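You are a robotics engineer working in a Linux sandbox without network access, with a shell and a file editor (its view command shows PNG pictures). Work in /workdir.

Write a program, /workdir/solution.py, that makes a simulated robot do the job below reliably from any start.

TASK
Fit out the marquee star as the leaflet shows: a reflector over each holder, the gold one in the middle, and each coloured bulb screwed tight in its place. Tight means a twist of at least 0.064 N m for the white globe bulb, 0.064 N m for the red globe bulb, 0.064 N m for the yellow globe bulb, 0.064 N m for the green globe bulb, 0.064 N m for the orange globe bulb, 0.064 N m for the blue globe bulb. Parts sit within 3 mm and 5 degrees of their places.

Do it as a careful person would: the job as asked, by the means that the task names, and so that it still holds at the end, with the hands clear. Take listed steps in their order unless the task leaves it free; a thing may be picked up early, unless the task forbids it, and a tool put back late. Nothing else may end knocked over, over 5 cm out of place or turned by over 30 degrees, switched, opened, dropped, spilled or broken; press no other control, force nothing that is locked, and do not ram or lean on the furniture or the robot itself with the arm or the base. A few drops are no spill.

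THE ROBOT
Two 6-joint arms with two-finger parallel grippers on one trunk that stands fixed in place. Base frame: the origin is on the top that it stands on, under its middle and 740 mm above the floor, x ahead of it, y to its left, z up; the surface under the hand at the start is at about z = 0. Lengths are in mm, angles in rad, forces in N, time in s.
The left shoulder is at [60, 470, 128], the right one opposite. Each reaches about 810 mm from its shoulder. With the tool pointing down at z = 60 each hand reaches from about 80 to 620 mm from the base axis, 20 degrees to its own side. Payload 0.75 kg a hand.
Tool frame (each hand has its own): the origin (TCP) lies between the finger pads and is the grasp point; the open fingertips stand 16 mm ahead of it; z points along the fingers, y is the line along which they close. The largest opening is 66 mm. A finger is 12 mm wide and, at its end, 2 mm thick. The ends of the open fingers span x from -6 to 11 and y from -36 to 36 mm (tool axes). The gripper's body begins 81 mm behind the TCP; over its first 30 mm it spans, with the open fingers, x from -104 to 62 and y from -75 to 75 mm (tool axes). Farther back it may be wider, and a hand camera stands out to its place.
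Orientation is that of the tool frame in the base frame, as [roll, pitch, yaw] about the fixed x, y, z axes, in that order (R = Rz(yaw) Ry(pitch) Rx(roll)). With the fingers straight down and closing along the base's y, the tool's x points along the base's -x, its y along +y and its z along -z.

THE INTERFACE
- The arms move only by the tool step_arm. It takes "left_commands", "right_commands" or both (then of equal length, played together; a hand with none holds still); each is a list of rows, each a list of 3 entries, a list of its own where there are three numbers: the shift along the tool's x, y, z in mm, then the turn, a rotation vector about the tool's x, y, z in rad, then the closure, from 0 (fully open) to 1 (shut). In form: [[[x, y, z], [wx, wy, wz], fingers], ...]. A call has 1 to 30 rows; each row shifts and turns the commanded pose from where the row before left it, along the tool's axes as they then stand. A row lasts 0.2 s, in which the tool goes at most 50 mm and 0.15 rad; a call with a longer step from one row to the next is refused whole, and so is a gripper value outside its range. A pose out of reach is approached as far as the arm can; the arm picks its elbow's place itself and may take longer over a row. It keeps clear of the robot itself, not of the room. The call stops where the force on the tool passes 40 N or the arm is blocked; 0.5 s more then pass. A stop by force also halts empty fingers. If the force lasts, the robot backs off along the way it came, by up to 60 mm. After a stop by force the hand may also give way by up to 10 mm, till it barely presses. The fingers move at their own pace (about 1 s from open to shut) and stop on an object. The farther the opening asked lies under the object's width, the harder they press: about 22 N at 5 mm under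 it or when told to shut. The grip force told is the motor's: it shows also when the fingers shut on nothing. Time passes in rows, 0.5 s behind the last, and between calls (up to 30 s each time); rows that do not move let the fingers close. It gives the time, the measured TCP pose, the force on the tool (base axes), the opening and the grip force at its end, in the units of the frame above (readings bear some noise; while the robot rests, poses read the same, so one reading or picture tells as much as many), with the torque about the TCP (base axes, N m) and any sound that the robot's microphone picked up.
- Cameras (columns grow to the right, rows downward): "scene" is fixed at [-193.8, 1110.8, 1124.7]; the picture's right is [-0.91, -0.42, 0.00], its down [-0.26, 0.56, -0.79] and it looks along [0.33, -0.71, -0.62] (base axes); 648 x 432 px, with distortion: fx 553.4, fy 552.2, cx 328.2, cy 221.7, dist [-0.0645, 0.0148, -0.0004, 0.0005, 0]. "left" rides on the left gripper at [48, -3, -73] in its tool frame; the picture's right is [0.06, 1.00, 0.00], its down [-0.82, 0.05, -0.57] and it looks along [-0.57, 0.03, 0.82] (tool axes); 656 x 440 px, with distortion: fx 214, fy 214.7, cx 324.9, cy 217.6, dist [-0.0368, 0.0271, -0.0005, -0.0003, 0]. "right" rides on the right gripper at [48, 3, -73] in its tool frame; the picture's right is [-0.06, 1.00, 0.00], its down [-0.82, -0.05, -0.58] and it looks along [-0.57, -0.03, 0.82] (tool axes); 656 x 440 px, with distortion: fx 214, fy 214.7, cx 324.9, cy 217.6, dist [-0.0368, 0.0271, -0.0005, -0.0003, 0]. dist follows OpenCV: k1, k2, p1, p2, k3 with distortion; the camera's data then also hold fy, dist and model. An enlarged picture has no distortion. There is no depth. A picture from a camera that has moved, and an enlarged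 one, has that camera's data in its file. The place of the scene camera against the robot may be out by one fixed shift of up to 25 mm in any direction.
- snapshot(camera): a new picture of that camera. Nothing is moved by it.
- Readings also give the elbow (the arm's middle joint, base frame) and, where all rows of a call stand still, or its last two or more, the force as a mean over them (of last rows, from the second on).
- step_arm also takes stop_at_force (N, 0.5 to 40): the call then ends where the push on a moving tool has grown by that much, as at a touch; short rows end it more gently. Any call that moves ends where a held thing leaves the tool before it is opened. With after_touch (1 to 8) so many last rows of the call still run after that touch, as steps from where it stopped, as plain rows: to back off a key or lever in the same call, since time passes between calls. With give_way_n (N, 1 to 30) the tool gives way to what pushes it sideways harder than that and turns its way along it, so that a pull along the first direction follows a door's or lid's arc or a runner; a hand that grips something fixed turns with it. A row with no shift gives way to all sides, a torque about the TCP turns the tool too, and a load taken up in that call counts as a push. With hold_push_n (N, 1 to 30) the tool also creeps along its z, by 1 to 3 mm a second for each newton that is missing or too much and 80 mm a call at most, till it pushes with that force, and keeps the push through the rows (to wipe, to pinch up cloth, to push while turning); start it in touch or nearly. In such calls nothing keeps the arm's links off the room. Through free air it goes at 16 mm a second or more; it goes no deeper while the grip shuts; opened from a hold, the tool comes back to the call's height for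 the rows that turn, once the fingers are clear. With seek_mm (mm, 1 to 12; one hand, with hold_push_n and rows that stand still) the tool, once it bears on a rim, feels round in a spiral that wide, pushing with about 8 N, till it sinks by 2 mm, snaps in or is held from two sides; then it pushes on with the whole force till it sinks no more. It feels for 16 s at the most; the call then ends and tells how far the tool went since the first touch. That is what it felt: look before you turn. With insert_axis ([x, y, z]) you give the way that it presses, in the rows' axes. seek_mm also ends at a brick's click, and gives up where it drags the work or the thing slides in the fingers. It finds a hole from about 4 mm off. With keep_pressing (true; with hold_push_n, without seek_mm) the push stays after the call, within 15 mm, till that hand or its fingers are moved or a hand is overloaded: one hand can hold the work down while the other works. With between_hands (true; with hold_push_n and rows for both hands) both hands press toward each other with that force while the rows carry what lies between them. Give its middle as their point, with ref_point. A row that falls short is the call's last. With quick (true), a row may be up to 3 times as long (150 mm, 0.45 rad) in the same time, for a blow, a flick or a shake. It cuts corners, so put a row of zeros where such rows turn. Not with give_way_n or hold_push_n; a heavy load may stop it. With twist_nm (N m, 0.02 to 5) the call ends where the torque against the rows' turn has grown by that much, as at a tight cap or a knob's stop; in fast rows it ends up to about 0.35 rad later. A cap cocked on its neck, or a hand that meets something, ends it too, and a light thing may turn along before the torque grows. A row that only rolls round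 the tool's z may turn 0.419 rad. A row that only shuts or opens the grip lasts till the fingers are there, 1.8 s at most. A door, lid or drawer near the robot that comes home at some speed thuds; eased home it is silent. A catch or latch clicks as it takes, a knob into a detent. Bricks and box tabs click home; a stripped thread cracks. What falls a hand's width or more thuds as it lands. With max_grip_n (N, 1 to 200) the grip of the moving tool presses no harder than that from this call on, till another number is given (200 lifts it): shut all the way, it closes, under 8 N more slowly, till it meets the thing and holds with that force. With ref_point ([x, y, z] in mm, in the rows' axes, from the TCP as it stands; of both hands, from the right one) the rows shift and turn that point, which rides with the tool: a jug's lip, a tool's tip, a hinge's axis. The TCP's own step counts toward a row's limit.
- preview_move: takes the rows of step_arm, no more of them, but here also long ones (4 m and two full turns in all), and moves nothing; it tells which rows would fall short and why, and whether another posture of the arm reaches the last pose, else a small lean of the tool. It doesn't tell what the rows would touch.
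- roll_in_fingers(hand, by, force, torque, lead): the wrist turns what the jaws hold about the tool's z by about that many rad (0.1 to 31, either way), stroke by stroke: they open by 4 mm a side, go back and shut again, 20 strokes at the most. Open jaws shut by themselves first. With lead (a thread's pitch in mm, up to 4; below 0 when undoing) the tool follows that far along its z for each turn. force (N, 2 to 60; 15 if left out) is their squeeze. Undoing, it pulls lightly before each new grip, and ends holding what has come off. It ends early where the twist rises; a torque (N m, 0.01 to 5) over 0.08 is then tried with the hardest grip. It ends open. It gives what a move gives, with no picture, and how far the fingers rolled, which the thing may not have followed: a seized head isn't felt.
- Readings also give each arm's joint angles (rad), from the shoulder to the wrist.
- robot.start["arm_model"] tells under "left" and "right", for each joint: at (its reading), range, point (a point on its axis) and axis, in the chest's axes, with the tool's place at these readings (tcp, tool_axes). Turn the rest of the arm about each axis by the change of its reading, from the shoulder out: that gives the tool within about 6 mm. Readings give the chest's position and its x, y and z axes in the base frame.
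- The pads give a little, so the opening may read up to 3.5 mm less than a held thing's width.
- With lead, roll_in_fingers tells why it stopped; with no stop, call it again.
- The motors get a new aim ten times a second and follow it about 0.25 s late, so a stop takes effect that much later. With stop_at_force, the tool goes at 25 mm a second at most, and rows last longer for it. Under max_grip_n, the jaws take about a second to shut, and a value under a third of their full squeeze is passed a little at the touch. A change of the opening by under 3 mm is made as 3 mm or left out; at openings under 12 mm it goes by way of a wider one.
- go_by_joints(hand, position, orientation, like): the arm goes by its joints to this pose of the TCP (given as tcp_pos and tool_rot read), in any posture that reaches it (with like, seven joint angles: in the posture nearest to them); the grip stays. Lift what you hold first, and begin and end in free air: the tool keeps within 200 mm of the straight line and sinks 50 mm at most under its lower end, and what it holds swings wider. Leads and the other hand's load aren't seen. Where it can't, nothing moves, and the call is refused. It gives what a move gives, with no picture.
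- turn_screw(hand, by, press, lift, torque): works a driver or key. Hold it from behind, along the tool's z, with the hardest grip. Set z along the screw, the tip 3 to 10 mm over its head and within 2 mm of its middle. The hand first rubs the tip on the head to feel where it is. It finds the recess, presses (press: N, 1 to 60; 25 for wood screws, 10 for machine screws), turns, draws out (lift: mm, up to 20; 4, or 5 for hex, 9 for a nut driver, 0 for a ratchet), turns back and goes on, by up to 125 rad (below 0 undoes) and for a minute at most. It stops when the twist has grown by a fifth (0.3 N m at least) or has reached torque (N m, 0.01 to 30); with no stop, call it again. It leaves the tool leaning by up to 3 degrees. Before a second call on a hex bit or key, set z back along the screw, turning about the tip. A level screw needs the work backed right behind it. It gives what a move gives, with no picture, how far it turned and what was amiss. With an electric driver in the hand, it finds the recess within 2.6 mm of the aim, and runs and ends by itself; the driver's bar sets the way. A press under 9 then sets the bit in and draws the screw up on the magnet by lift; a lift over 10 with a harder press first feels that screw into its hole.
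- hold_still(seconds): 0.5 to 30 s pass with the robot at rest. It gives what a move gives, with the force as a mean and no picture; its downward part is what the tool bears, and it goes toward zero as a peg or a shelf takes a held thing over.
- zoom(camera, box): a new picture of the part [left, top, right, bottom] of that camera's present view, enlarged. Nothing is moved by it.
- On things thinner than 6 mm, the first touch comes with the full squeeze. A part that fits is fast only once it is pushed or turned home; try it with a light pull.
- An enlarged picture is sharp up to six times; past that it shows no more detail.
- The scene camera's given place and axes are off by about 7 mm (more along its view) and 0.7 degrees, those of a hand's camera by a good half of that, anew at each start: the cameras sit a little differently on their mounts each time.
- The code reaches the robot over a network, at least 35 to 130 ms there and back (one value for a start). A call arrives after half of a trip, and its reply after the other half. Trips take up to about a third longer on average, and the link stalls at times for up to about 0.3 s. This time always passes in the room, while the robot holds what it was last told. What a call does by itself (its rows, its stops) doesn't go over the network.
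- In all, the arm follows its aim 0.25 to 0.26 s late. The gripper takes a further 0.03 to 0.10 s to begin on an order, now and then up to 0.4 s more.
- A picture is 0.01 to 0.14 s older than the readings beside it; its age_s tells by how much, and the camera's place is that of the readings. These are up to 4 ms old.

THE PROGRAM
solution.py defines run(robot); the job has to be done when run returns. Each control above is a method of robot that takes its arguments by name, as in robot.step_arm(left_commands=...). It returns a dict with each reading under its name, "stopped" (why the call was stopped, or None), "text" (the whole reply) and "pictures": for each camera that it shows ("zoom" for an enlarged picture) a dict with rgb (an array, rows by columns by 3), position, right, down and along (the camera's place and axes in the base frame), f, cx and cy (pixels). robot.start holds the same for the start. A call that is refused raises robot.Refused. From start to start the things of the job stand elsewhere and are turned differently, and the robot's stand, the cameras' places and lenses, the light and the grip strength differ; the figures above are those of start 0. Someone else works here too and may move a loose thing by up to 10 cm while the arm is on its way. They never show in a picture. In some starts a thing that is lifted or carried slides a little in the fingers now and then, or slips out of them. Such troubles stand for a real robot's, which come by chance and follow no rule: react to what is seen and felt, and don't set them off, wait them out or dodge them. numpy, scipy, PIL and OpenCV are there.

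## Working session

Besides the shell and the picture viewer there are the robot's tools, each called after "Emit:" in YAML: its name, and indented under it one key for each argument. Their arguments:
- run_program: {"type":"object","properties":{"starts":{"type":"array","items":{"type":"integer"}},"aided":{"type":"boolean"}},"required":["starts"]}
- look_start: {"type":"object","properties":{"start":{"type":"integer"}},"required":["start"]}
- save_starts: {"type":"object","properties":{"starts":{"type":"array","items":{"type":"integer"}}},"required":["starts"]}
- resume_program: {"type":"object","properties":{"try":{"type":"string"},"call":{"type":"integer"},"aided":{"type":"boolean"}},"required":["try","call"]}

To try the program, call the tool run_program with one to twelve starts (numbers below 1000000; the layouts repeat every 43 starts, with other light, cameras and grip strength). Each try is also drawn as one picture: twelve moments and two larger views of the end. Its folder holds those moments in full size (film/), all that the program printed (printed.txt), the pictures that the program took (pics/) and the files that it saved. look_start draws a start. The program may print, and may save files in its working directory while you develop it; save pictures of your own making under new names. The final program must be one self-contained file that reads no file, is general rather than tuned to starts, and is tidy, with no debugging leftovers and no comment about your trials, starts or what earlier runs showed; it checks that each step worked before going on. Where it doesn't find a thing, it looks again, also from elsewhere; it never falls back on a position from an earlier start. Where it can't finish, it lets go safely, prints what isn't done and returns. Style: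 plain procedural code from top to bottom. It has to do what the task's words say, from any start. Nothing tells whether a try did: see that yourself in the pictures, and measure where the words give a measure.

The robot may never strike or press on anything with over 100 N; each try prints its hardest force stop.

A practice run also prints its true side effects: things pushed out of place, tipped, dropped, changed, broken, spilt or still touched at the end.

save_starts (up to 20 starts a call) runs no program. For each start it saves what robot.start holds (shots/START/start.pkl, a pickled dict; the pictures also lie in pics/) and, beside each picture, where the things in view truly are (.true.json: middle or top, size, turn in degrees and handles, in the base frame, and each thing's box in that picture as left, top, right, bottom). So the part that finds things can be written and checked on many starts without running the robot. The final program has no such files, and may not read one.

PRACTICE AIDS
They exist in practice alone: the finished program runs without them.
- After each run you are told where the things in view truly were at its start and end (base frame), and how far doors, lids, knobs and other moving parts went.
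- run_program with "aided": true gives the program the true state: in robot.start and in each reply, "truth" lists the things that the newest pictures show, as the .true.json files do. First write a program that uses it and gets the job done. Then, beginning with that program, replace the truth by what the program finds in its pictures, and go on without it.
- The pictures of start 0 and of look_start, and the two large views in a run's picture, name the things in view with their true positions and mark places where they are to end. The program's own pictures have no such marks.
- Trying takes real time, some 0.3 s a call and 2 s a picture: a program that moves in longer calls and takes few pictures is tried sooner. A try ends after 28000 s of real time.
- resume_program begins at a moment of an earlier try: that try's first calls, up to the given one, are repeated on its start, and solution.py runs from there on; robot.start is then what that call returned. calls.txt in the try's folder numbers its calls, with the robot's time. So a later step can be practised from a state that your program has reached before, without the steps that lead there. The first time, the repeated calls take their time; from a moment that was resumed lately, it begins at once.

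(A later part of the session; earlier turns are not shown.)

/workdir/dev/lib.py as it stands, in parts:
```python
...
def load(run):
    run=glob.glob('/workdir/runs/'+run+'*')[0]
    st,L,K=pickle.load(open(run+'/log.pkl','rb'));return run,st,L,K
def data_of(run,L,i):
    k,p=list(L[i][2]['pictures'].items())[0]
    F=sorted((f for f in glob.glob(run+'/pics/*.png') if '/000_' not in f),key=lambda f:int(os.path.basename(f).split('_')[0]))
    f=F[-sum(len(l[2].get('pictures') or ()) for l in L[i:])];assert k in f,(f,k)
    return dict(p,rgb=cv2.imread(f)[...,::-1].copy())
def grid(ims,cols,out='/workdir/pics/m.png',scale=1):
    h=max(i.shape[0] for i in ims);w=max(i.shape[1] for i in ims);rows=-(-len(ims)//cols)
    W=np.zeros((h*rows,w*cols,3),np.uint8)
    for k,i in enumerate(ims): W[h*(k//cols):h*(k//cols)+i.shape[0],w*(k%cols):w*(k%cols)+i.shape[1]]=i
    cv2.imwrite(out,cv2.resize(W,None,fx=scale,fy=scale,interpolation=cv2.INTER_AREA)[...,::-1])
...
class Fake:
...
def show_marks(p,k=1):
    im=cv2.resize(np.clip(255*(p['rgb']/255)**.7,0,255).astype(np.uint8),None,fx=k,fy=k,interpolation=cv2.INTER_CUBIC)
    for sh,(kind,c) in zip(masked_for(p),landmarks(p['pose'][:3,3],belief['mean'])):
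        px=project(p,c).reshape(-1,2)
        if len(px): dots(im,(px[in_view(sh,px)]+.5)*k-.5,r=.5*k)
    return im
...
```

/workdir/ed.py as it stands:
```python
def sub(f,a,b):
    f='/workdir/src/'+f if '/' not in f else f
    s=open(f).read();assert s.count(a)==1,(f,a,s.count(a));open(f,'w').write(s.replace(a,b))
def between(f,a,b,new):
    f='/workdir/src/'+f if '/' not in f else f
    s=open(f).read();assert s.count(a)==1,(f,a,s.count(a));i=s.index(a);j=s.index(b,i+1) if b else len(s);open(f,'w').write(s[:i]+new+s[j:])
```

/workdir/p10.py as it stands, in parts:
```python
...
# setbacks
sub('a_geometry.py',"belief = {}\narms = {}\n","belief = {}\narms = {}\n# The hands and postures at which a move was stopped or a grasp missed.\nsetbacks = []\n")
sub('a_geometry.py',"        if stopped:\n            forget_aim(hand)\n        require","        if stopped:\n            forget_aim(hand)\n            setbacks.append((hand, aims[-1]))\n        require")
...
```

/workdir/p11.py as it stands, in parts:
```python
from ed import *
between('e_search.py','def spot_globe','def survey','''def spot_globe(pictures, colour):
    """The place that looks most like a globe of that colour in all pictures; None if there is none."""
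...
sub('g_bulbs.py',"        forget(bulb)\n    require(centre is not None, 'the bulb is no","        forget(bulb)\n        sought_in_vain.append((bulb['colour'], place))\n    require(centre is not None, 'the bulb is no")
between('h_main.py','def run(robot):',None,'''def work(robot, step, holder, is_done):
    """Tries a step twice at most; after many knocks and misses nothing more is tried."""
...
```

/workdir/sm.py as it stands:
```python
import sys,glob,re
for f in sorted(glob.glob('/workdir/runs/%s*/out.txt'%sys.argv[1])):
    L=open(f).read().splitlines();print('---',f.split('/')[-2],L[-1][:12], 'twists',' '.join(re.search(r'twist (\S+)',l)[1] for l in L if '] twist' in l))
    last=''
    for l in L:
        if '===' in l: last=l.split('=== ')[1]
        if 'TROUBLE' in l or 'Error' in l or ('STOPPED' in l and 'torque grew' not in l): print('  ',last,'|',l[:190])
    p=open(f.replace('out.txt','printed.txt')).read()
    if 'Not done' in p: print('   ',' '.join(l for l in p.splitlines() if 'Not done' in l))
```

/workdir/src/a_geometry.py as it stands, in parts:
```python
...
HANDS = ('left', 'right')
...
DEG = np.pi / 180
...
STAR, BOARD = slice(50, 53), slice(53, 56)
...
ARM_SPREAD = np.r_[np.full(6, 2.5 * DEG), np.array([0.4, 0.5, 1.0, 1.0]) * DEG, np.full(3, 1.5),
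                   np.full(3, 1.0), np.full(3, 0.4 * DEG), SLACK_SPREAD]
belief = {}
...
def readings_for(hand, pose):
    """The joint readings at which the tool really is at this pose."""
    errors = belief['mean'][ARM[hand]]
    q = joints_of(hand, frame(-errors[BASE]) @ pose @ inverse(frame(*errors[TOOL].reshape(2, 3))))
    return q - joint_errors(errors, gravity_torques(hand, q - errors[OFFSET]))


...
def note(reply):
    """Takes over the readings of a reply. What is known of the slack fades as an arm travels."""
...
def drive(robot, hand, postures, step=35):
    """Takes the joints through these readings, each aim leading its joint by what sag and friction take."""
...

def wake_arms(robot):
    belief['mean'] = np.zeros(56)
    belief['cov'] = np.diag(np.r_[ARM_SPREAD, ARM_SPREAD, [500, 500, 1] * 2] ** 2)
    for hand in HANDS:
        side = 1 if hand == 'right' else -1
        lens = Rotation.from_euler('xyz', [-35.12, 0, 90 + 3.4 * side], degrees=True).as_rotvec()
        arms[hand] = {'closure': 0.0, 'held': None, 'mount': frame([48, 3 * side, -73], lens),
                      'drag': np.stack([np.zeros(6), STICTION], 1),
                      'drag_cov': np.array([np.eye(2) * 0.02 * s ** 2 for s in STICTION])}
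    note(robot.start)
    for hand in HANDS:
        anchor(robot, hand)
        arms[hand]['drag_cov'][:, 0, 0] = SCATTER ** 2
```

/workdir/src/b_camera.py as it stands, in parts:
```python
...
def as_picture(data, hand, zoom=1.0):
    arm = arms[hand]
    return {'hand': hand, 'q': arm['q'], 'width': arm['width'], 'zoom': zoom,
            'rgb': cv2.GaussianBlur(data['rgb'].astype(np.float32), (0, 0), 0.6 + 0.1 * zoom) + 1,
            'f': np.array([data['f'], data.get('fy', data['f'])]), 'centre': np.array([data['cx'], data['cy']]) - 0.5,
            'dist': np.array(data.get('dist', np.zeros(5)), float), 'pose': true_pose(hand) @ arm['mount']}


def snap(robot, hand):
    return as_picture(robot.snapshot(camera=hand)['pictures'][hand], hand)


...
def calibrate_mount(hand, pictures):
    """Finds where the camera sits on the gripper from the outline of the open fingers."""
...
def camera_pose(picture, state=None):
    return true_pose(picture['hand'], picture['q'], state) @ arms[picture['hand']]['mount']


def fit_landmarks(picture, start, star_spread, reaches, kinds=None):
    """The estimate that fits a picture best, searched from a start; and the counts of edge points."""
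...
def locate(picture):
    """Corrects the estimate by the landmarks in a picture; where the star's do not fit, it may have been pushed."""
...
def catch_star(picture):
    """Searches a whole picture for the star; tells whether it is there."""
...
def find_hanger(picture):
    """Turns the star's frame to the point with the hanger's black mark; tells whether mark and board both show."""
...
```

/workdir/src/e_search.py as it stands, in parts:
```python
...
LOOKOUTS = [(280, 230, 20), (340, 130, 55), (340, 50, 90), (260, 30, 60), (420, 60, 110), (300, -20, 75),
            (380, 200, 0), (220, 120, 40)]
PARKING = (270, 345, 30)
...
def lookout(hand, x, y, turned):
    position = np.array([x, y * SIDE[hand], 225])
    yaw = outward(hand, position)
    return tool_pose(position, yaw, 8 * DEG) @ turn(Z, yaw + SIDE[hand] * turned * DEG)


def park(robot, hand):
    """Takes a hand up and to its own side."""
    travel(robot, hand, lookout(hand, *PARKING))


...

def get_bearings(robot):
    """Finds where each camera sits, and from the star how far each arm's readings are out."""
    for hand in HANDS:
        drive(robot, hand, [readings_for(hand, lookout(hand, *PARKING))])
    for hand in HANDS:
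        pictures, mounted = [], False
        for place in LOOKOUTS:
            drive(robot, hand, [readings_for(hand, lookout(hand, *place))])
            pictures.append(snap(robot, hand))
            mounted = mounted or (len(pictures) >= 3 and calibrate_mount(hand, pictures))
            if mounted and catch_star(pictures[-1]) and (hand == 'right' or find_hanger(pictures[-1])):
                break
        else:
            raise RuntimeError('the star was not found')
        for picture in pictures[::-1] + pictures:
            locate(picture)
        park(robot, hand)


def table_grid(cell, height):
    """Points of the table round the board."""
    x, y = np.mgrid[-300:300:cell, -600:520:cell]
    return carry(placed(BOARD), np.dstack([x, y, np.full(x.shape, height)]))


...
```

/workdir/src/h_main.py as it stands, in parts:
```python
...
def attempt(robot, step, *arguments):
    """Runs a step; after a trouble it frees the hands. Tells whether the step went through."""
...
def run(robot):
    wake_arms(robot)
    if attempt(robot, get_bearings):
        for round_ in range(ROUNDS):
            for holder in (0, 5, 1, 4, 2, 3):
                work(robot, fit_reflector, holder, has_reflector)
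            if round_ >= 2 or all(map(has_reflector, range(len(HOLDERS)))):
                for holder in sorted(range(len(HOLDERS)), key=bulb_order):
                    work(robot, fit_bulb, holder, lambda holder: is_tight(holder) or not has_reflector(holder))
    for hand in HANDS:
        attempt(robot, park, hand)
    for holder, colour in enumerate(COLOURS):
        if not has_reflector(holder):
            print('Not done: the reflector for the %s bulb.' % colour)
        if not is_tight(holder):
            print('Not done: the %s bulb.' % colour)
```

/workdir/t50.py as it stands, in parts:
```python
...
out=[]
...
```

Emit:
run_program:
  starts: [11,13,20,22,4,5,17,19,21,23]

```text
start 11: the program ran to its end; ended at 1043 s after 989 calls; force stops 0; side effects: none; picture: runs/030_start11/film.png
truly, at the start (base frame, mm): gold reflector middle [374.0, 273.0, 20.0], turned -90.0 degrees; silver reflector middle [469.0, 273.0, 20.0], turned -90.0 degrees; silver reflector middle [279.0, 168.0, 20.0], turned -90.0 degrees; silver reflector middle [394.0, 148.0, 20.0], turned -48.0 degrees; silver reflector middle [469.0, 168.0, 20.0], turned -90.0 degrees; silver reflector middle [279.0, 273.0, 20.0], turned -90.0 degrees; white globe bulb middle [381.0, -439.0, 20.0], turned 160.0 degrees; red globe bulb middle [374.0, -262.0, 42.0], turned -90.0 degrees; yellow globe bulb middle [591.0, -366.0, 24.0], turned 62.0 degrees; green globe bulb middle [524.0, -250.0, 30.0], turned -14.0 degrees; orange globe bulb middle [279.0, -262.0, 42.0], turned -90.0 degrees; blue globe bulb middle [279.0, -367.0, 42.0], turned -90.0 degrees; marquee star middle [376.0, -47.0, 32.0], turned -90.0 degrees; black project board middle [374.0,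 -47.0, 13.0], turned -90.0 degrees; marquee star leaflet middle [648.0, -58.0, 133.0], turned -90.0 degrees; blue t-shirt middle [353.0, 485.0, 46.0], its own corners (two of the hem, then the upper outer ends) [[310.0, 386.0, 2.0], [328.0, 418.0, 1.0], [392.0, 388.0, 30.0], [378.0, 389.0, 4.0]], the middle of its top edge [374.0, 543.0, 79.0], 12% lying open
truly, at the end (base frame, mm): gold reflector middle [351.0, -47.0, 45.0], turned -33.0 degrees; silver reflector middle [434.0, -47.0, 45.0], turned -43.0 degrees; silver reflector middle [377.0, -126.0, 45.0], turned 17.0 degrees; silver reflector middle [285.0, 0.0, 45.0], turned -61.0 degrees; silver reflector middle [377.0, 31.0, 45.0], turned 110.0 degrees; silver reflector middle [285.0, -95.0, 45.0], turned 6.0 degrees; white globe bulb middle [352.0, -47.0, 68.0], turned 176.0 degrees; red globe bulb middle [434.0, -47.0, 68.0], turned -55.0 degrees; yellow globe bulb middle [377.0, 31.0, 68.0], turned -9.0 degrees; green globe bulb middle [286.0, 1.0, 68.0], turned 169.0 degrees; orange globe bulb middle [285.0, -95.0, 68.0], turned -66.0 degrees; blue globe bulb middle [377.0, -125.0, 68.0], turned -55.0 degrees; blue t-shirt middle [353.0, 485.0, 46.0], its own corners (two of the hem, then the upper outer ends) [[310.0, 386.0, 2.0], [328.0, 418.0, 1.0], [392.0, 388.0, 30.0], [378.0, 389.0, 4.0]], the middle of its top edge [374.0, 543.0, 79.0], 12% lying open; black project board middle [374.0, -47.0, 13.0], turned -90.0 degrees; marquee star middle [376.0, -47.0, 32.0], turned -90.0 degrees

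start 13: the program ran to its end; ended at 1165 s after 1088 calls; force stops 0; side effects: none; picture: runs/030_start13/film.png
truly, at the start (base frame, mm): gold reflector middle [374.0, 273.0, 20.0], turned -90.0 degrees; silver reflector middle [544.0, 286.0, 15.0], turned 150.0 degrees; silver reflector middle [279.0, 168.0, 20.0], turned -90.0 degrees; silver reflector middle [374.0, 168.0, 20.0], turned -90.0 degrees; silver reflector middle [469.0, 168.0, 20.0], turned -90.0 degrees; silver reflector middle [279.0, 273.0, 20.0], turned -90.0 degrees; white globe bulb middle [407.0, -447.0, 20.0], turned -121.0 degrees; red globe bulb middle [374.0, -262.0, 42.0], turned -90.0 degrees; yellow globe bulb middle [511.0, -333.0, 30.0], turned -150.0 degrees; green globe bulb middle [469.0, -262.0, 42.0], turned -90.0 degrees; orange globe bulb middle [309.0, -221.0, 30.0], turned 95.0 degrees; blue globe bulb middle [275.0, -449.0, 20.0], turned -109.0 degrees; marquee star middle [376.0, -47.0, 32.0], turned -90.0 degrees; black project board middle [374.0, -47.0, 13.0], turned -90.0 degrees; marquee star leaflet middle [644.0, -47.0, 133.0], turned -90.0 degrees; blue t-shirt middle [353.0, 484.0, 46.0], its own corners (two of the hem, then the upper outer ends) [[311.0, 386.0, 2.0], [329.0, 418.0, 1.0], [392.0, 387.0, 30.0], [379.0, 388.0, 4.0]], the middle of its top edge [374.0, 543.0, 79.0], 12% lying open
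truly, at the end (base frame, mm): gold reflector middle [351.0, -47.0, 45.0], turned -42.0 degrees; silver reflector middle [377.0, -125.0, 45.0], turned 84.0 degrees; silver reflector middle [433.0, -47.0, 45.0], turned -30.0 degrees; silver reflector middle [377.0, 31.0, 45.0], turned -81.0 degrees; silver reflector middle [285.0, 1.0, 45.0], turned 174.0 degrees; silver reflector middle [286.0, -95.0, 45.0], turned 4.0 degrees; white globe bulb middle [351.0, -47.0, 68.0], turned -129.0 degrees; red globe bulb middle [433.0, -47.0, 68.0], turned -46.0 degrees; yellow globe bulb middle [377.0, 31.0, 68.0], turned -65.0 degrees; green globe bulb middle [285.0, 1.0, 68.0], turned -79.0 degrees; orange globe bulb middle [285.0, -95.0, 68.0], turned 143.0 degrees; blue globe bulb middle [377.0, -125.0, 68.0], turned -129.0 degrees; blue t-shirt middle [353.0, 484.0, 46.0], its own corners (two of the hem, then the upper outer ends) [[311.0, 386.0, 2.0], [329.0, 418.0, 1.0], [392.0, 387.0, 30.0], [379.0, 388.0, 4.0]], the middle of its top edge [374.0, 543.0, 79.0], 12% lying open; black project board middle [374.0, -47.0, 13.0], turned -90.0 degrees; marquee star middle [376.0, -47.0, 32.0], turned -90.0 degrees

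start 20: the program ran to its end; ended at 1181 s after 1067 calls; force stops 0; side effects: none; picture: runs/030_start20/film.png
truly, at the start (base frame, mm): gold reflector middle [374.0, 273.0, 20.0], turned -90.0 degrees; silver reflector middle [544.0, 278.0, 15.0], turned 22.0 degrees; silver reflector middle [279.0, 168.0, 20.0], turned -90.0 degrees; silver reflector middle [374.0, 168.0, 20.0], turned -90.0 degrees; silver reflector middle [469.0, 148.0, 20.0], turned -31.0 degrees; silver reflector middle [206.0, 289.0, 16.0], turned 99.0 degrees; white globe bulb middle [394.0, -457.0, 20.0], turned 1.0 degrees; red globe bulb middle [374.0, -262.0, 42.0], turned -90.0 degrees; yellow globe bulb middle [527.0, -390.0, 30.0], turned -155.0 degrees; green globe bulb middle [394.0, -219.0, 27.0], turned 137.0 degrees; orange globe bulb middle [279.0, -262.0, 42.0], turned -90.0 degrees; blue globe bulb middle [276.0, -462.0, 20.0], turned -134.0 degrees; marquee star middle [376.0, -47.0, 32.0], turned -90.0 degrees; black project board middle [374.0, -47.0, 13.0], turned -90.0 degrees; marquee star leaflet middle [644.0, -47.0, 133.0], turned -90.0 degrees
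truly, at the end (base frame, mm): gold reflector middle [353.0, -45.0, 45.0], turned -44.0 degrees; silver reflector middle [435.0, -45.0, 45.0], turned -34.0 degrees; silver reflector middle [287.0, -93.0, 45.0], turned -63.0 degrees; silver reflector middle [287.0, 4.0, 45.0], turned -30.0 degrees; silver reflector middle [379.0, 33.0, 45.0], turned -9.0 degrees; silver reflector middle [378.0, -123.0, 45.0], turned -138.0 degrees; white globe bulb middle [353.0, -45.0, 68.0], turned -72.0 degrees; red globe bulb middle [435.0, -45.0, 68.0], turned -104.0 degrees; yellow globe bulb middle [379.0, 33.0, 68.0], turned -172.0 degrees; green globe bulb middle [287.0, 4.0, 68.0], turned 50.0 degrees; orange globe bulb middle [286.0, -93.0, 68.0], turned -66.0 degrees; blue globe bulb middle [378.0, -123.0, 68.0], turned -87.0 degrees; blue t-shirt middle [353.0, 485.0, 46.0], its own corners (two of the hem, then the upper outer ends) [[310.0, 386.0, 2.0], [328.0, 418.0, 1.0], [392.0, 388.0, 30.0], [378.0, 389.0, 4.0]], the middle of its top edge [374.0, 543.0, 79.0], 12% lying open; black project board middle [375.0, -46.0, 13.0], turned -90.0 degrees; marquee star middle [377.0, -45.0, 32.0], turned -90.0 degrees

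start 22: the program ran to its end; ended at 1302 s after 1142 calls; force stops 0; side effects: none; picture: runs/030_start22/film.png
truly, at the start (base frame, mm): gold reflector middle [374.0, 273.0, 20.0], turned -90.0 degrees; silver reflector middle [469.0, 273.0, 20.0], turned -90.0 degrees; silver reflector middle [279.0, 168.0, 20.0], turned -90.0 degrees; silver reflector middle [374.0, 168.0, 20.0], turned -90.0 degrees; silver reflector middle [472.0, 139.0, 20.0], turned 9.0 degrees; silver reflector middle [279.0, 273.0, 20.0], turned -90.0 degrees; white globe bulb middle [374.0, -367.0, 42.0], turned -90.0 degrees; red globe bulb middle [335.0, -226.0, 31.0], turned 126.0 degrees; yellow globe bulb middle [521.0, -352.0, 31.0], turned -157.0 degrees; green globe bulb middle [468.0, -225.0, 30.0], turned 90.0 degrees; orange globe bulb middle [279.0, -262.0, 42.0], turned -90.0 degrees; blue globe bulb middle [256.0, -447.0, 20.0], turned 11.0 degrees; marquee star middle [376.0, -47.0, 32.0], turned -90.0 degrees; black project board middle [374.0, -47.0, 13.0], turned -90.0 degrees; marquee star leaflet middle [644.0, -47.0, 133.0], turned -90.0 degrees; blue t-shirt middle [353.0, 484.0, 46.0], its own corners (two of the hem, then the upper outer ends) [[311.0, 386.0, 2.0], [329.0, 418.0, 1.0], [392.0, 387.0, 30.0], [379.0, 388.0, 4.0]], the middle of its top edge [374.0, 543.0, 79.0], 12% lying open
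truly, at the end (base frame, mm): gold reflector middle [351.0, -47.0, 45.0], turned -29.0 degrees; silver reflector middle [377.0, -126.0, 45.0], turned 138.0 degrees; silver reflector middle [377.0, 30.0, 45.0], turned 149.0 degrees; silver reflector middle [285.0, 0.0, 45.0], turned -56.0 degrees; silver reflector middle [286.0, -96.0, 45.0], turned -3.0 degrees; silver reflector middle [434.0, -48.0, 45.0], turned -6.0 degrees; white globe bulb middle [351.0, -48.0, 68.0], turned -31.0 degrees; red globe bulb middle [433.0, -48.0, 68.0], turned -168.0 degrees; yellow globe bulb middle [377.0, 30.0, 68.0], turned 88.0 degrees; green globe bulb middle [285.0, 0.0, 68.0], turned -115.0 degrees; orange globe bulb middle [285.0, -96.0, 68.0], turned -67.0 degrees; blue t-shirt middle [353.0, 484.0, 46.0], its own corners (two of the hem, then the upper outer ends) [[311.0, 386.0, 2.0], [329.0, 418.0, 1.0], [392.0, 387.0, 30.0], [379.0, 388.0, 4.0]], the middle of its top edge [374.0, 543.0, 79.0], 12% lying open; black project board middle [374.0, -47.0, 13.0], turned -90.0 degrees; marquee star middle [376.0, -48.0, 32.0], turned -90.0 degrees

start 4: the program ran to its end; ended at 43 s after 33 calls; force stops 0; side effects: none; picture: runs/030_start4/film.png
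truly, at the start (base frame, mm): gold reflector middle [374.0, 273.0, 20.0], turned -90.0 degrees; silver reflector middle [469.0, 273.0, 20.0], turned -90.0 degrees; silver reflector middle [211.0, 329.0, 15.0], turned 72.0 degrees; silver reflector middle [374.0, 168.0, 20.0], turned -90.0 degrees; silver reflector middle [469.0, 168.0, 20.0], turned -90.0 degrees; silver reflector middle [279.0, 273.0, 20.0], turned -90.0 degrees; white globe bulb middle [315.0, -489.0, 16.0], turned -70.0 degrees; red globe bulb middle [359.0, -218.0, 28.0], turned 139.0 degrees; yellow globe bulb middle [521.0, -388.0, 30.0], turned 136.0 degrees; green globe bulb middle [511.0, -262.0, 33.0], turned -34.0 degrees; orange globe bulb middle [279.0, -262.0, 42.0], turned -90.0 degrees; blue globe bulb middle [271.0, -535.0, 17.0], turned 109.0 degrees; marquee star middle [376.0, -47.0, 32.0], turned -90.0 degrees; black project board middle [374.0, -47.0, 13.0], turned -90.0 degrees; marquee star leaflet middle [647.0, -35.0, 133.0], turned -90.0 degrees; blue t-shirt middle [353.0, 485.0, 46.0], its own corners (two of the hem, then the upper outer ends) [[310.0, 386.0, 2.0], [328.0, 418.0, 1.0], [392.0, 388.0, 30.0], [378.0, 389.0, 4.0]], the middle of its top edge [374.0, 543.0, 79.0], 12% lying open
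truly, at the end (base frame, mm): silver reflector middle [469.0, 273.0, 20.0], turned -90.0 degrees; silver reflector middle [211.0, 329.0, 15.0], turned 72.0 degrees; silver reflector middle [374.0, 168.0, 20.0], turned -90.0 degrees; silver reflector middle [469.0, 168.0, 20.0], turned -90.0 degrees; silver reflector middle [279.0, 273.0, 20.0], turned -90.0 degrees; white globe bulb middle [315.0, -489.0, 16.0], turned -70.0 degrees; red globe bulb middle [359.0, -218.0, 28.0], turned 139.0 degrees; yellow globe bulb middle [521.0, -388.0, 30.0], turned 136.0 degrees; green globe bulb middle [511.0, -262.0, 33.0], turned -34.0 degrees; orange globe bulb middle [279.0, -262.0, 42.0], turned -90.0 degrees; blue globe bulb middle [271.0, -535.0, 17.0], turned 109.0 degrees; blue t-shirt middle [353.0, 485.0, 46.0], its own corners (two of the hem, then the upper outer ends) [[310.0, 386.0, 2.0], [328.0, 418.0, 1.0], [392.0, 388.0, 30.0], [378.0, 389.0, 4.0]], the middle of its top edge [374.0, 543.0, 79.0], 12% lying open; black project board middle [374.0, -47.0, 13.0], turned -90.0 degrees; marquee star middle [376.0, -47.0, 32.0], turned -90.0 degrees
Not done: the reflector for the white bulb.
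Not done: the white bulb.
Not done: the reflector for the red bulb.
Not done: the red bulb.
Not done: the reflector for the yellow bulb.
Not done: the yellow bulb.
Not done: the reflector for the green bulb.
Not done: the green bulb.
Not done: the reflector for the orange bulb.
Not done: the orange bulb.
Not done: the reflector for the blue bulb.
Not done: the blue bulb.

start 5: the program ran to its end; ended at 1511 s after 1221 calls; force stops 0; side effects: none; picture: runs/030_start5/film.png
truly, at the start (base frame, mm): gold reflector middle [374.0, 273.0, 20.0], turned -90.0 degrees; silver reflector middle [540.0, 308.0, 17.0], turned -84.0 degrees; silver reflector middle [216.0, 268.0, 20.0], turned -1.0 degrees; silver reflector middle [374.0, 168.0, 20.0], turned -90.0 degrees; silver reflector middle [469.0, 168.0, 20.0], turned -90.0 degrees; silver reflector middle [279.0, 273.0, 20.0], turned -90.0 degrees; white globe bulb middle [438.0, -442.0, 20.0], turned 126.0 degrees; red globe bulb middle [360.0, -201.0, 35.0], turned 102.0 degrees; yellow globe bulb middle [512.0, -300.0, 31.0], turned -179.0 degrees; green globe bulb middle [469.0, -262.0, 42.0], turned -90.0 degrees; orange globe bulb middle [279.0, -262.0, 42.0], turned -90.0 degrees; blue globe bulb middle [277.0, -464.0, 20.0], turned -111.0 degrees; marquee star middle [376.0, -47.0, 32.0], turned -90.0 degrees; black project board middle [374.0, -47.0, 13.0], turned -90.0 degrees; marquee star leaflet middle [644.0, -47.0, 133.0], turned -90.0 degrees; blue t-shirt middle [353.0, 485.0, 46.0], its own corners (two of the hem, then the upper outer ends) [[310.0, 386.0, 2.0], [328.0, 418.0, 1.0], [392.0, 388.0, 30.0], [378.0, 389.0, 4.0]], the middle of its top edge [374.0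, 543.0, 79.0], 12% lying open
truly, at the end (base frame, mm): gold reflector middle [351.0, -46.0, 45.0], turned -42.0 degrees; silver reflector middle [285.0, 3.0, 45.0], turned 122.0 degrees; silver reflector middle [378.0, -124.0, 45.0], turned 84.0 degrees; silver reflector middle [285.0, -95.0, 45.0], turned -66.0 degrees; silver reflector middle [376.0, 33.0, 45.0], turned -90.0 degrees; silver reflector middle [434.0, -46.0, 45.0], turned -5.0 degrees; white globe bulb middle [352.0, -46.0, 68.0], turned -17.0 degrees; red globe bulb middle [434.0, -45.0, 68.0], turned -173.0 degrees; yellow globe bulb middle [377.0, 32.0, 68.0], turned -95.0 degrees; green globe bulb middle [285.0, 2.0, 68.0], turned -95.0 degrees; orange globe bulb middle [285.0, -94.0, 68.0], turned -76.0 degrees; blue globe bulb middle [377.0, -124.0, 68.0], turned -108.0 degrees; blue t-shirt middle [353.0, 485.0, 46.0], its own corners (two of the hem, then the upper outer ends) [[310.0, 386.0, 2.0], [328.0, 418.0, 1.0], [392.0, 388.0, 30.0], [378.0, 389.0, 4.0]], the middle of its top edge [374.0, 543.0, 79.0], 12% lying open; black project board middle [374.0, -46.0, 13.0], turned -90.0 degrees; marquee star middle [376.0, -46.0, 32.0], turned -90.0 degrees

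start 17: the program ran to its end; ended at 1001 s after 943 calls; force stops 0; side effects: none; picture: runs/030_start17/film.png
truly, at the start (base frame, mm): gold reflector middle [374.0, 273.0, 20.0], turned -90.0 degrees; silver reflector middle [469.0, 273.0, 20.0], turned -90.0 degrees; silver reflector middle [279.0, 168.0, 20.0], turned -90.0 degrees; silver reflector middle [374.0, 168.0, 20.0], turned -90.0 degrees; silver reflector middle [495.0, 154.0, 20.0], turned 7.0 degrees; silver reflector middle [279.0, 273.0, 20.0], turned -90.0 degrees; white globe bulb middle [374.0, -367.0, 42.0], turned -90.0 degrees; red globe bulb middle [374.0, -262.0, 42.0], turned -90.0 degrees; yellow globe bulb middle [469.0, -367.0, 42.0], turned -90.0 degrees; green globe bulb middle [469.0, -262.0, 42.0], turned -90.0 degrees; orange globe bulb middle [279.0, -262.0, 42.0], turned -90.0 degrees; blue globe bulb middle [409.0, -439.0, 19.0], turned -92.0 degrees; marquee star middle [376.0, -47.0, 32.0], turned -90.0 degrees; black project board middle [374.0, -47.0, 13.0], turned -90.0 degrees; marquee star leaflet middle [648.0, -86.0, 133.0], turned -91.0 degrees
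truly, at the end (base frame, mm): gold reflector middle [351.0, -46.0, 45.0], turned -30.0 degrees; silver reflector middle [433.0, -48.0, 45.0], turned -40.0 degrees; silver reflector middle [377.0, -125.0, 45.0], turned 19.0 degrees; silver reflector middle [285.0, -95.0, 45.0], turned -76.0 degrees; silver reflector middle [285.0, 1.0, 45.0], turned -6.0 degrees; silver reflector middle [377.0, 31.0, 45.0], turned -77.0 degrees; white globe bulb middle [352.0, -47.0, 68.0], turned -77.0 degrees; red globe bulb middle [434.0, -47.0, 68.0], turned -42.0 degrees; yellow globe bulb middle [377.0, 31.0, 68.0], turned -90.0 degrees; green globe bulb middle [286.0, 1.0, 68.0], turned -78.0 degrees; orange globe bulb middle [285.0, -95.0, 68.0], turned -92.0 degrees; blue globe bulb middle [377.0, -125.0, 68.0], turned -83.0 degrees; blue t-shirt middle [353.0, 484.0, 46.0], its own corners (two of the hem, then the upper outer ends) [[311.0, 386.0, 2.0], [329.0, 418.0, 1.0], [392.0, 387.0, 30.0], [379.0, 388.0, 4.0]], the middle of its top edge [374.0, 543.0, 79.0], 12% lying open; black project board middle [374.0, -47.0, 13.0], turned -90.0 degrees; marquee star middle [376.0, -47.0, 32.0], turned -90.0 degrees

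start 19: the program ran to its end; ended at 1754 s after 1670 calls; force stops 0; side effects: none; picture: runs/030_start19/film.png
truly, at the start (base frame, mm): gold reflector middle [374.0, 273.0, 20.0], turned -90.0 degrees; silver reflector middle [469.0, 273.0, 20.0], turned -90.0 degrees; silver reflector middle [279.0, 168.0, 20.0], turned -90.0 degrees; silver reflector middle [374.0, 168.0, 20.0], turned -90.0 degrees; silver reflector middle [469.0, 168.0, 20.0], turned -90.0 degrees; silver reflector middle [279.0, 273.0, 20.0], turned -90.0 degrees; white globe bulb middle [445.0, -446.0, 20.0], turned -67.0 degrees; red globe bulb middle [406.0, -231.0, 32.0], turned 100.0 degrees; yellow globe bulb middle [469.0, -367.0, 42.0], turned -90.0 degrees; green globe bulb middle [469.0, -262.0, 42.0], turned -90.0 degrees; orange globe bulb middle [279.0, -262.0, 42.0], turned -90.0 degrees; blue globe bulb middle [266.0, -437.0, 20.0], turned 155.0 degrees; marquee star middle [376.0, -47.0, 32.0], turned -90.0 degrees; black project board middle [374.0, -47.0, 13.0], turned -90.0 degrees; marquee star leaflet middle [644.0, -47.0, 133.0], turned -90.0 degrees; blue t-shirt middle [353.0, 484.0, 46.0], its own corners (two of the hem, then the upper outer ends) [[311.0, 386.0, 2.0], [329.0, 418.0, 1.0], [392.0, 387.0, 30.0], [379.0, 388.0, 4.0]], the middle of its top edge [374.0, 543.0, 79.0], 12% lying open
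truly, at the end (base frame, mm): gold reflector middle [351.0, -46.0, 45.0], turned -42.0 degrees; silver reflector middle [433.0, -47.0, 45.0], turned -38.0 degrees; silver reflector middle [377.0, -124.0, 45.0], turned 3.0 degrees; silver reflector middle [377.0, 32.0, 45.0], turned -64.0 degrees; silver reflector middle [286.0, 3.0, 45.0], turned -41.0 degrees; silver reflector middle [285.0, -94.0, 45.0], turned -8.0 degrees; white globe bulb middle [352.0, -46.0, 75.0], turned -128.0 degrees; red globe bulb middle [434.0, -46.0, 68.0], turned -145.0 degrees; yellow globe bulb middle [377.0, 32.0, 68.0], turned -86.0 degrees; green globe bulb middle [285.0, 2.0, 68.0], turned -142.0 degrees; orange globe bulb middle [285.0, -94.0, 68.0], turned -93.0 degrees; blue globe bulb middle [377.0, -124.0, 68.0], turned -147.0 degrees; blue t-shirt middle [353.0, 484.0, 46.0], its own corners (two of the hem, then the upper outer ends) [[311.0, 386.0, 2.0], [329.0, 418.0, 1.0], [392.0, 387.0, 30.0], [379.0, 388.0, 4.0]], the middle of its top edge [374.0, 543.0, 79.0], 12% lying open; black project board middle [374.0, -47.0, 13.0], turned -90.0 degrees; marquee star middle [376.0, -46.0, 32.0], turned -90.0 degrees
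Not done: the reflector for the white bulb.
Not done: the white bulb.

start 21: the program ran to its end; ended at 1071 s after 956 calls; force stops 0; side effects: none; picture: runs/030_start21/film.png
truly, at the start (base frame, mm): gold reflector middle [206.0, 261.0, 16.0], turned 76.0 degrees; silver reflector middle [469.0, 273.0, 20.0], turned -90.0 degrees; silver reflector middle [279.0, 168.0, 20.0], turned -90.0 degrees; silver reflector middle [374.0, 168.0, 20.0], turned -90.0 degrees; silver reflector middle [469.0, 168.0, 20.0], turned -90.0 degrees; silver reflector middle [279.0, 273.0, 20.0], turned -90.0 degrees; white globe bulb middle [249.0, -457.0, 16.0], turned -122.0 degrees; red globe bulb middle [374.0, -262.0, 42.0], turned -90.0 degrees; yellow globe bulb middle [520.0, -394.0, 35.0], turned -27.0 degrees; green globe bulb middle [460.0, -210.0, 35.0], turned 109.0 degrees; orange globe bulb middle [279.0, -262.0, 42.0], turned -90.0 degrees; blue globe bulb middle [325.0, -455.0, 20.0], turned 41.0 degrees; marquee star middle [376.0, -47.0, 32.0], turned -90.0 degrees; black project board middle [374.0, -47.0, 13.0], turned -90.0 degrees; marquee star leaflet middle [644.0, -47.0, 133.0], turned -90.0 degrees
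truly, at the end (base frame, mm): gold reflector middle [353.0, -46.0, 45.0], turned 159.0 degrees; silver reflector middle [435.0, -46.0, 45.0], turned -42.0 degrees; silver reflector middle [378.0, -123.0, 45.0], turned 4.0 degrees; silver reflector middle [378.0, 32.0, 45.0], turned -68.0 degrees; silver reflector middle [286.0, 2.0, 45.0], turned 174.0 degrees; silver reflector middle [287.0, -94.0, 45.0], turned -18.0 degrees; white globe bulb middle [353.0, -46.0, 68.0], turned -109.0 degrees; red globe bulb middle [435.0, -46.0, 68.0], turned -9.0 degrees; yellow globe bulb middle [378.0, 32.0, 68.0], turned 164.0 degrees; green globe bulb middle [286.0, 2.0, 68.0], turned 150.0 degrees; orange globe bulb middle [286.0, -94.0, 68.0], turned -89.0 degrees; blue globe bulb middle [378.0, -124.0, 68.0], turned -128.0 degrees; blue t-shirt middle [353.0, 484.0, 46.0], its own corners (two of the hem, then the upper outer ends) [[311.0, 386.0, 2.0], [329.0, 418.0, 1.0], [392.0, 387.0, 30.0], [379.0, 388.0, 4.0]], the middle of its top edge [374.0, 543.0, 79.0], 12% lying open; black project board middle [374.0, -46.0, 13.0], turned -90.0 degrees; marquee star middle [377.0, -46.0, 32.0], turned -90.0 degrees

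start 23: the program ran to its end; ended at 1335 s after 1105 calls; force stops 0; side effects: none; picture: runs/030_start23/film.png
truly, at the start (base frame, mm): gold reflector middle [374.0, 273.0, 20.0], turned -90.0 degrees; silver reflector middle [469.0, 273.0, 20.0], turned -90.0 degrees; silver reflector middle [290.0, 149.0, 20.0], turned -73.0 degrees; silver reflector middle [374.0, 168.0, 20.0], turned -90.0 degrees; silver reflector middle [469.0, 168.0, 20.0], turned -90.0 degrees; silver reflector middle [279.0, 273.0, 20.0], turned -90.0 degrees; white globe bulb middle [436.0, -541.0, 17.0], turned 127.0 degrees; red globe bulb middle [374.0, -262.0, 42.0], turned -90.0 degrees; yellow globe bulb middle [575.0, -348.0, 16.0], turned 16.0 degrees; green globe bulb middle [456.0, -190.0, 35.0], turned 7.0 degrees; orange globe bulb middle [514.0, -299.0, 30.0], turned 162.0 degrees; blue globe bulb middle [282.0, -437.0, 20.0], turned 83.0 degrees; marquee star middle [376.0, -47.0, 32.0], turned -90.0 degrees; black project board middle [374.0, -47.0, 13.0], turned -90.0 degrees; marquee star leaflet middle [648.0, -8.0, 133.0], turned -91.0 degrees
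truly, at the end (base frame, mm): gold reflector middle [352.0, -47.0, 45.0], turned -42.0 degrees; silver reflector middle [434.0, -47.0, 45.0], turned -41.0 degrees; silver reflector middle [377.0, -125.0, 45.0], turned 10.0 degrees; silver reflector middle [377.0, 31.0, 45.0], turned -54.0 degrees; silver reflector middle [286.0, 0.0, 45.0], turned -65.0 degrees; silver reflector middle [286.0, -95.0, 45.0], turned 7.0 degrees; white globe bulb middle [352.0, -47.0, 68.0], turned -176.0 degrees; red globe bulb middle [434.0, -47.0, 68.0], turned -58.0 degrees; yellow globe bulb middle [377.0, 31.0, 68.0], turned -150.0 degrees; green globe bulb middle [286.0, 1.0, 68.0], turned -54.0 degrees; orange globe bulb middle [286.0, -96.0, 68.0], turned -5.0 degrees; blue globe bulb middle [378.0, -125.0, 68.0], turned -110.0 degrees; blue t-shirt middle [353.0, 484.0, 46.0], its own corners (two of the hem, then the upper outer ends) [[311.0, 386.0, 2.0], [329.0, 418.0, 1.0], [392.0, 387.0, 30.0], [379.0, 388.0, 4.0]], the middle of its top edge [374.0, 543.0, 79.0], 12% lying open; black project board middle [374.0, -47.0, 13.0], turned -90.0 degrees; marquee star middle [376.0, -47.0, 32.0], turned -90.0 degrees
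```

```bash
cd /workdir; python3 sm.py 030 | cut -c1-170 | awk '{k=$0; sub(/\[[0-9]+ [0-9]+\]/,"",k); if(k!=p)print; p=k}' | head -70; cat runs/030_start4/out.txt | cut -c1-150
```

```text
--- 030_start11 [988 1042] = twists 0.30 0.32 0.21 0.20 0.19 0.24
--- 030_start13 [1087 1163]  twists 0.24 0.38 0.25 0.30 0.18 0.27
   fit_bulb 4 | [793 832] TROUBLE fit_bulb the bulb has turned in the fingers
--- 030_start17 [942 998] == twists 0.34 0.27 0.38 0.45 0.33 0.31
   fit_reflector 0 | [63 70] TROUBLE fit_reflector the part is no longer where it was
--- 030_start19 [1669 1749]  twists 0.20 0.20 0.32 0.17 0.17
   fit_bulb 0 | [244 247] TROUBLE fit_bulb the fingers did not close on the part
   fit_bulb 0 | [307 342] TROUBLE fit_bulb the part has slipped out
   fit_bulb 3 | [436 496] TROUBLE fit_bulb the bulb has turned in the fingers
   fit_bulb 4 | [608 689] TROUBLE fit_bulb the part has slipped out
   fit_bulb 1 | [788 936] TROUBLE fit_bulb the fingers did not close on the part
   fit_bulb 0 | [1120 1382] TROUBLE fit_bulb the reflector has left its holder
   fit_reflector 0 | [1474 1589] TROUBLE fit_reflector the part is no longer where it was
    Not done: the reflector for the white bulb. Not done: the white bulb.
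--- 030_start20 [1066 1178]  twists 0.42 0.45 0.22 0.28 0.20 0.19
--- 030_start21 [955 1068] = twists 0.33 0.24 0.19 0.24 0.22 0.22
--- 030_start22 [1141 1301]  twists 0.19 0.28 0.22 0.22 0.47 0.29
   fit_bulb 2 | [641 704] TROUBLE fit_bulb the bulb does not stand in its holder
   fit_bulb 2 | [644 710] TROUBLE fit_bulb the bulb is no longer where it was
   fit_bulb 3 | [651 720] TROUBLE fit_bulb the bulb is no longer where it was
   fit_bulb 5 | [879 1002] TROUBLE fit_bulb the bulb does not stand in its holder
--- 030_start23 [1104 1334]  twists 0.24 0.21 0.42 0.32 0.31 0.32
   fit_bulb 3 | [571 676] TROUBLE fit_bulb the bulb could not be taken by a grip that fits it
--- 030_start4 [32 41] ===  twists 
   get_bearings | [31 39] TROUBLE get_bearings the star was not found
    Not done: the reflector for the white bulb. Not done: the white bulb. Not done: the reflector for the red bulb. Not done: the red bulb. Not done: the reflector for th
--- 030_start5 [1220 1508]  twists 0.29 0.20 0.35 0.25 0.17 0.20
   fit_bulb 0 | [309 387] TROUBLE fit_bulb the bulb could not be taken by a grip that fits it
   fit_bulb 1 | [789 1007] TROUBLE fit_bulb the bulb could not be taken by a grip that fits it
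[2 2] === get_bearings
[10 10] hanger contrast [ 0.    0.    0.    0.   -0.15]
[12 12] hanger contrast [ 0.   0.  -0.   0.  -0.1]
[14 15] hanger contrast [ 0.56  0.06 -0.   -0.11 -0.  ]
[14 15] board 107 302
[14 15] star moved [-36.87 -17.11  -0.07] [29 62  1 13  0  0] [46 62  7 13  0  0]
[31 39] TROUBLE get_bearings the star was not found
[31 39] === park left
[32 41] === park right
```

```bash
cd /workdir; cat > t73.py <<'EOF'
exec(open('dev/lib.py').read())
def say(*a): print('   ',*a)
run,st,L,K=load(sys.argv[1]);wake_arms(Fake(st));P=[];ims=[]
for i,(n,kw,r,a) in enumerate(L[:25]):
    if n!='snapshot':
        if 'left_tcp_pos' in r: note(r)
        continue
    if kw['camera']!='left': break
    P.append(as_picture(data_of(run,L,i),'left'))
    if len(P)==3: calibrate_mount('left',P)
    if len(P)>=3 and catch_star(P[-1]) and find_hanger(P[-1]): break
for p in P[::-1]+P:
    p['pose']=camera_pose(p);a=show_marks(p);c=locate(p);print(c.ravel(),belief['mean'][STAR],belief['mean'][:6]/DEG,np.sqrt(np.diag(belief['cov'])[:6])/DEG)
    if len(ims)<2*len(P): ims+=[a,show_marks(p)]
grid(ims[-6:],2,scale=.8)
EOF
python3 t73.py 030_start4
```

```text
    hanger contrast [ 0.    0.    0.    0.   -0.15]
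    hanger contrast [ 0.   0.  -0.   0.  -0.1]
    hanger contrast [ 0.56  0.06 -0.   -0.11 -0.  ]
    board 107 302
[ 98 130  21  65   0   0  37 104  45  96  24 102] [348.85 -41.77   0.01] [-0.04 -1.36  0.98  0.34  0.28  0.9 ] [2.46 1.76 1.87 0.39 0.76 1.01]
[102 131  18  69   0   0  26  94  24  70  41 102] [347.72 -43.27   0.  ] [-0.12 -2.14  1.26  0.35  0.16  1.43] [2.45 1.65 1.82 0.33 0.67 0.87]
[131 132  24  78   0   0  42 105  51  96  41 102] [343.29 -45.77  -0.01] [-0.59 -2.25  1.3   0.31  0.1   1.53] [2.37 1.36 1.74 0.32 0.58 0.76]
[ 66 118  43  60   0   0  55  86   0  44   0  34] [344.14 -45.44  -0.  ] [-0.54 -1.66  1.66  0.38  0.18  1.3 ] [2.36 0.73 1.64 0.28 0.46 0.52]
    star moved [-36.87 -17.11  -0.07] [29 62  1 13  0  0] [46 62  7 13  0  0]
[ 46  62   7  13   0   0 102 105   5   9   0   0] [307.28 -62.54  -0.07] [-4.6  -1.34  1.51  0.41  0.37  1.31] [1.33 0.66 1.53 0.27 0.45 0.5 ]
[ 46  62   6  13   0   0 102 105   5   9   0   0] [307.17 -61.61  -0.07] [-4.58 -1.41  1.62  0.42  0.36  1.37] [1.29 0.65 1.52 0.27 0.45 0.5 ]
[ 59 118  44  60   0   0  59  86  14  43   2  34] [303.96 -63.63  -0.08] [-4.95 -1.4   1.59  0.41  0.34  1.36] [1.1  0.62 1.47 0.27 0.44 0.49]
[111 132  50  78   0   0  47 106  49  96  24 102] [290.69 -71.53  -0.1 ] [-6.45 -1.1   1.42  0.4   0.51  1.19] [0.92 0.58 1.46 0.27 0.44 0.48]
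[ 96 131  46  68   0   0  46  93  33  70  29 102] [289.28 -72.47  -0.1 ] [-6.64 -1.06  1.4   0.4   0.58  1.13] [0.84 0.55 1.45 0.26 0.43 0.48]
[ 63 129  41  65   0   0  33 106  50  96  33 102] [287.57 -74.01  -0.11] [-6.86 -0.9   1.17  0.4   0.6   1.21] [0.79 0.53 1.39 0.26 0.43 0.47]
```

View /workdir/pics/m.png

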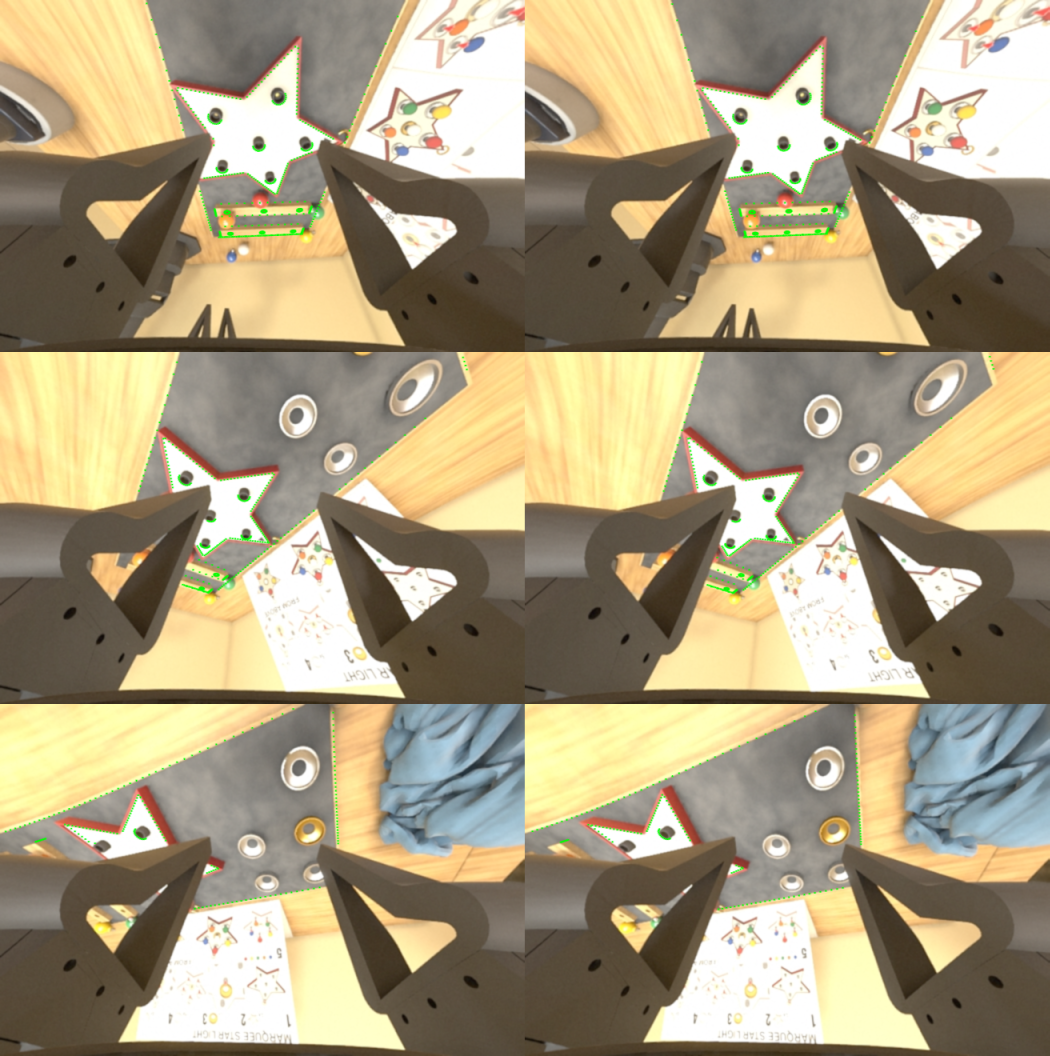

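```bash
cd /workdir; python3 - <<'EOF'
from ed import *
between('e_search.py','def get_bearings','def table_grid','''def find_star(robot, hand):
    """Looks across the table until the camera's mount and the star are found; returns the pictures."""
    pictures, mounted = [], False
    for place in LOOKOUTS:
        drive(robot, hand, [readings_for(hand, lookout(hand, *place))])
        pictures.append(snap(robot, hand))
        mounted = mounted or (len(pictures) >= 3 and calibrate_mount(hand, pictures))
        if mounted and catch_star(pictures[-1]) and (hand == 'right' or find_hanger(pictures[-1])):
            park(robot, hand)
            return pictures
    raise RuntimeError('the star was not found')


def get_bearings(robot):
    """Finds where each camera sits, and from the star how far each arm's readings are out."""
    forget_bearings()
    for hand in HANDS:
        drive(robot, hand, [readings_for(hand, lookout(hand, *PARKING))])
    pictures = find_star(robot, 'left') + find_star(robot, 'right')
    for picture in pictures[::-1] + pictures:
        picture['pose'] = camera_pose(picture)
        belief.update(fit_landmarks(picture, belief['mean'], 0.1, (9, 4))[0])
    say('bearings', belief['mean'][STAR], belief['mean'][BOARD], belief['mean'][[0, 25]] / DEG)  # DEV


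''')
sub('a_geometry.py','''def wake_arms(robot):
    belief['mean'] = np.zeros(56)
    belief['cov'] = np.diag(np.r_[ARM_SPREAD, ARM_SPREAD, [500, 500, 1] * 2] ** 2)
''','''def forget_bearings():
    belief['mean'] = np.zeros(56)
    belief['cov'] = np.diag(np.r_[ARM_SPREAD, ARM_SPREAD, [500, 500, 1] * 2] ** 2)


def wake_arms(robot):
    forget_bearings()
''')
sub('h_main.py',"    if attempt(robot, get_bearings):","    if attempt(robot, get_bearings) or attempt(robot, get_bearings):")
EOF
f(){ grep -vE "look|CHECKP|line up|rings|ring |spotted" runs/$1/out.txt | awk -F'[][ ]' -v a=$2 -v b=$3 '$2>=a && $2<=b' | sed -E 's/(\.[0-9])[0-9]+/\1/g; s/^\[([0-9]+) [0-9]+\]/\1/' | tr -s ' ' | cut -c1-130; }; f 030_start19 225 312
```

```text
226 refit 225 [117 132] 2
226 seated 3 [-0.2 0.6 1.6] 0.1
226 === fit_bulb 0
230 refit 229 [123 132] 2
230 seated 0 [-0.2 -0.2 1.3] 0.2
233 globe on [ 92.4 -388.5 -33.3]
236 lies [ 448.8 -433.3 18.8] tilt 89 way 114 score 67
236 planned right [-42.5 38.3 0. ] lean 1 58.0
240 refit 239 score 39 turned 6.5
240 hover shift [ 0.1 -0.3 1.0] turn 6.5
243 at part tcp [ 448.2 -434.1 17.0] miss [0.7 0.5 2.8] F [ 0.8 -0.2 2. ] T [0.0 0.1 0.0] w 58.0 0.1 
244 TROUBLE fit_bulb the fingers did not close on the part
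247 === fit_bulb 0
269 refit 268 [122 132] 2
269 seated 0 [-0.3 -0.6 1.6] 0.2
272 globe on [ 88.8 -390.2 -33.3]
275 lies [ 445.1 -434.9 18.0] tilt 88 way 113 score 65
275 planned right [-55.3 -0. -14.8] lean 14 58.0
278 refit 277 score 30 turned 3.5
278 hover shift [-0.3 -1.3 0.7] turn 3.5
280 at part tcp [ 444.6 -437.5 18.4] miss [0.1 1.2 0.4 ] F [ 1.2 -0.9 2.1] T [ 0.0 0.1 -0.0] w 58.0 0.1 
284 refit 283 score 34 turned 1.4
284 grip [1.0 0.0 0.9 ] [-55.7 -0.8 -13. ] tilt 90.1
284 turning cost 1.2 0
288 put down tcp [ 439.5 -484.9 18.7] miss [1.9 0.4 1.0] F [0.4 0.8 5.9] T [-0.0 0.0 0.0] w 37.2 7.5 
293 globe on [ 77.6 -445.5 -32.9 ]
296 lies [ 433.7 -490.5 20.4] tilt 64 way 132 score 54
296 planned right [-32.0 -0. -47.5 ] lean 30 58.0
300 refit 299 score 25 turned 0.4
300 hover shift [ 0.0 -0.3 0.3] turn 0.4
302 at part tcp [ 433.9 -490.6 20.5] miss [-0.1 -0.1 0.2] F [-0.4 -0.9 1.5] T [ 0.0 -0.0 0.0] w 58.2 0.0 
306 refit 305 score 26 turned 5.7
306 grip [-6.3 0.0 21.3] [-26.9 0.6 -50.5] tilt 58.6
307 TROUBLE fit_bulb the part has slipped out
310 === fit_bulb 2
```

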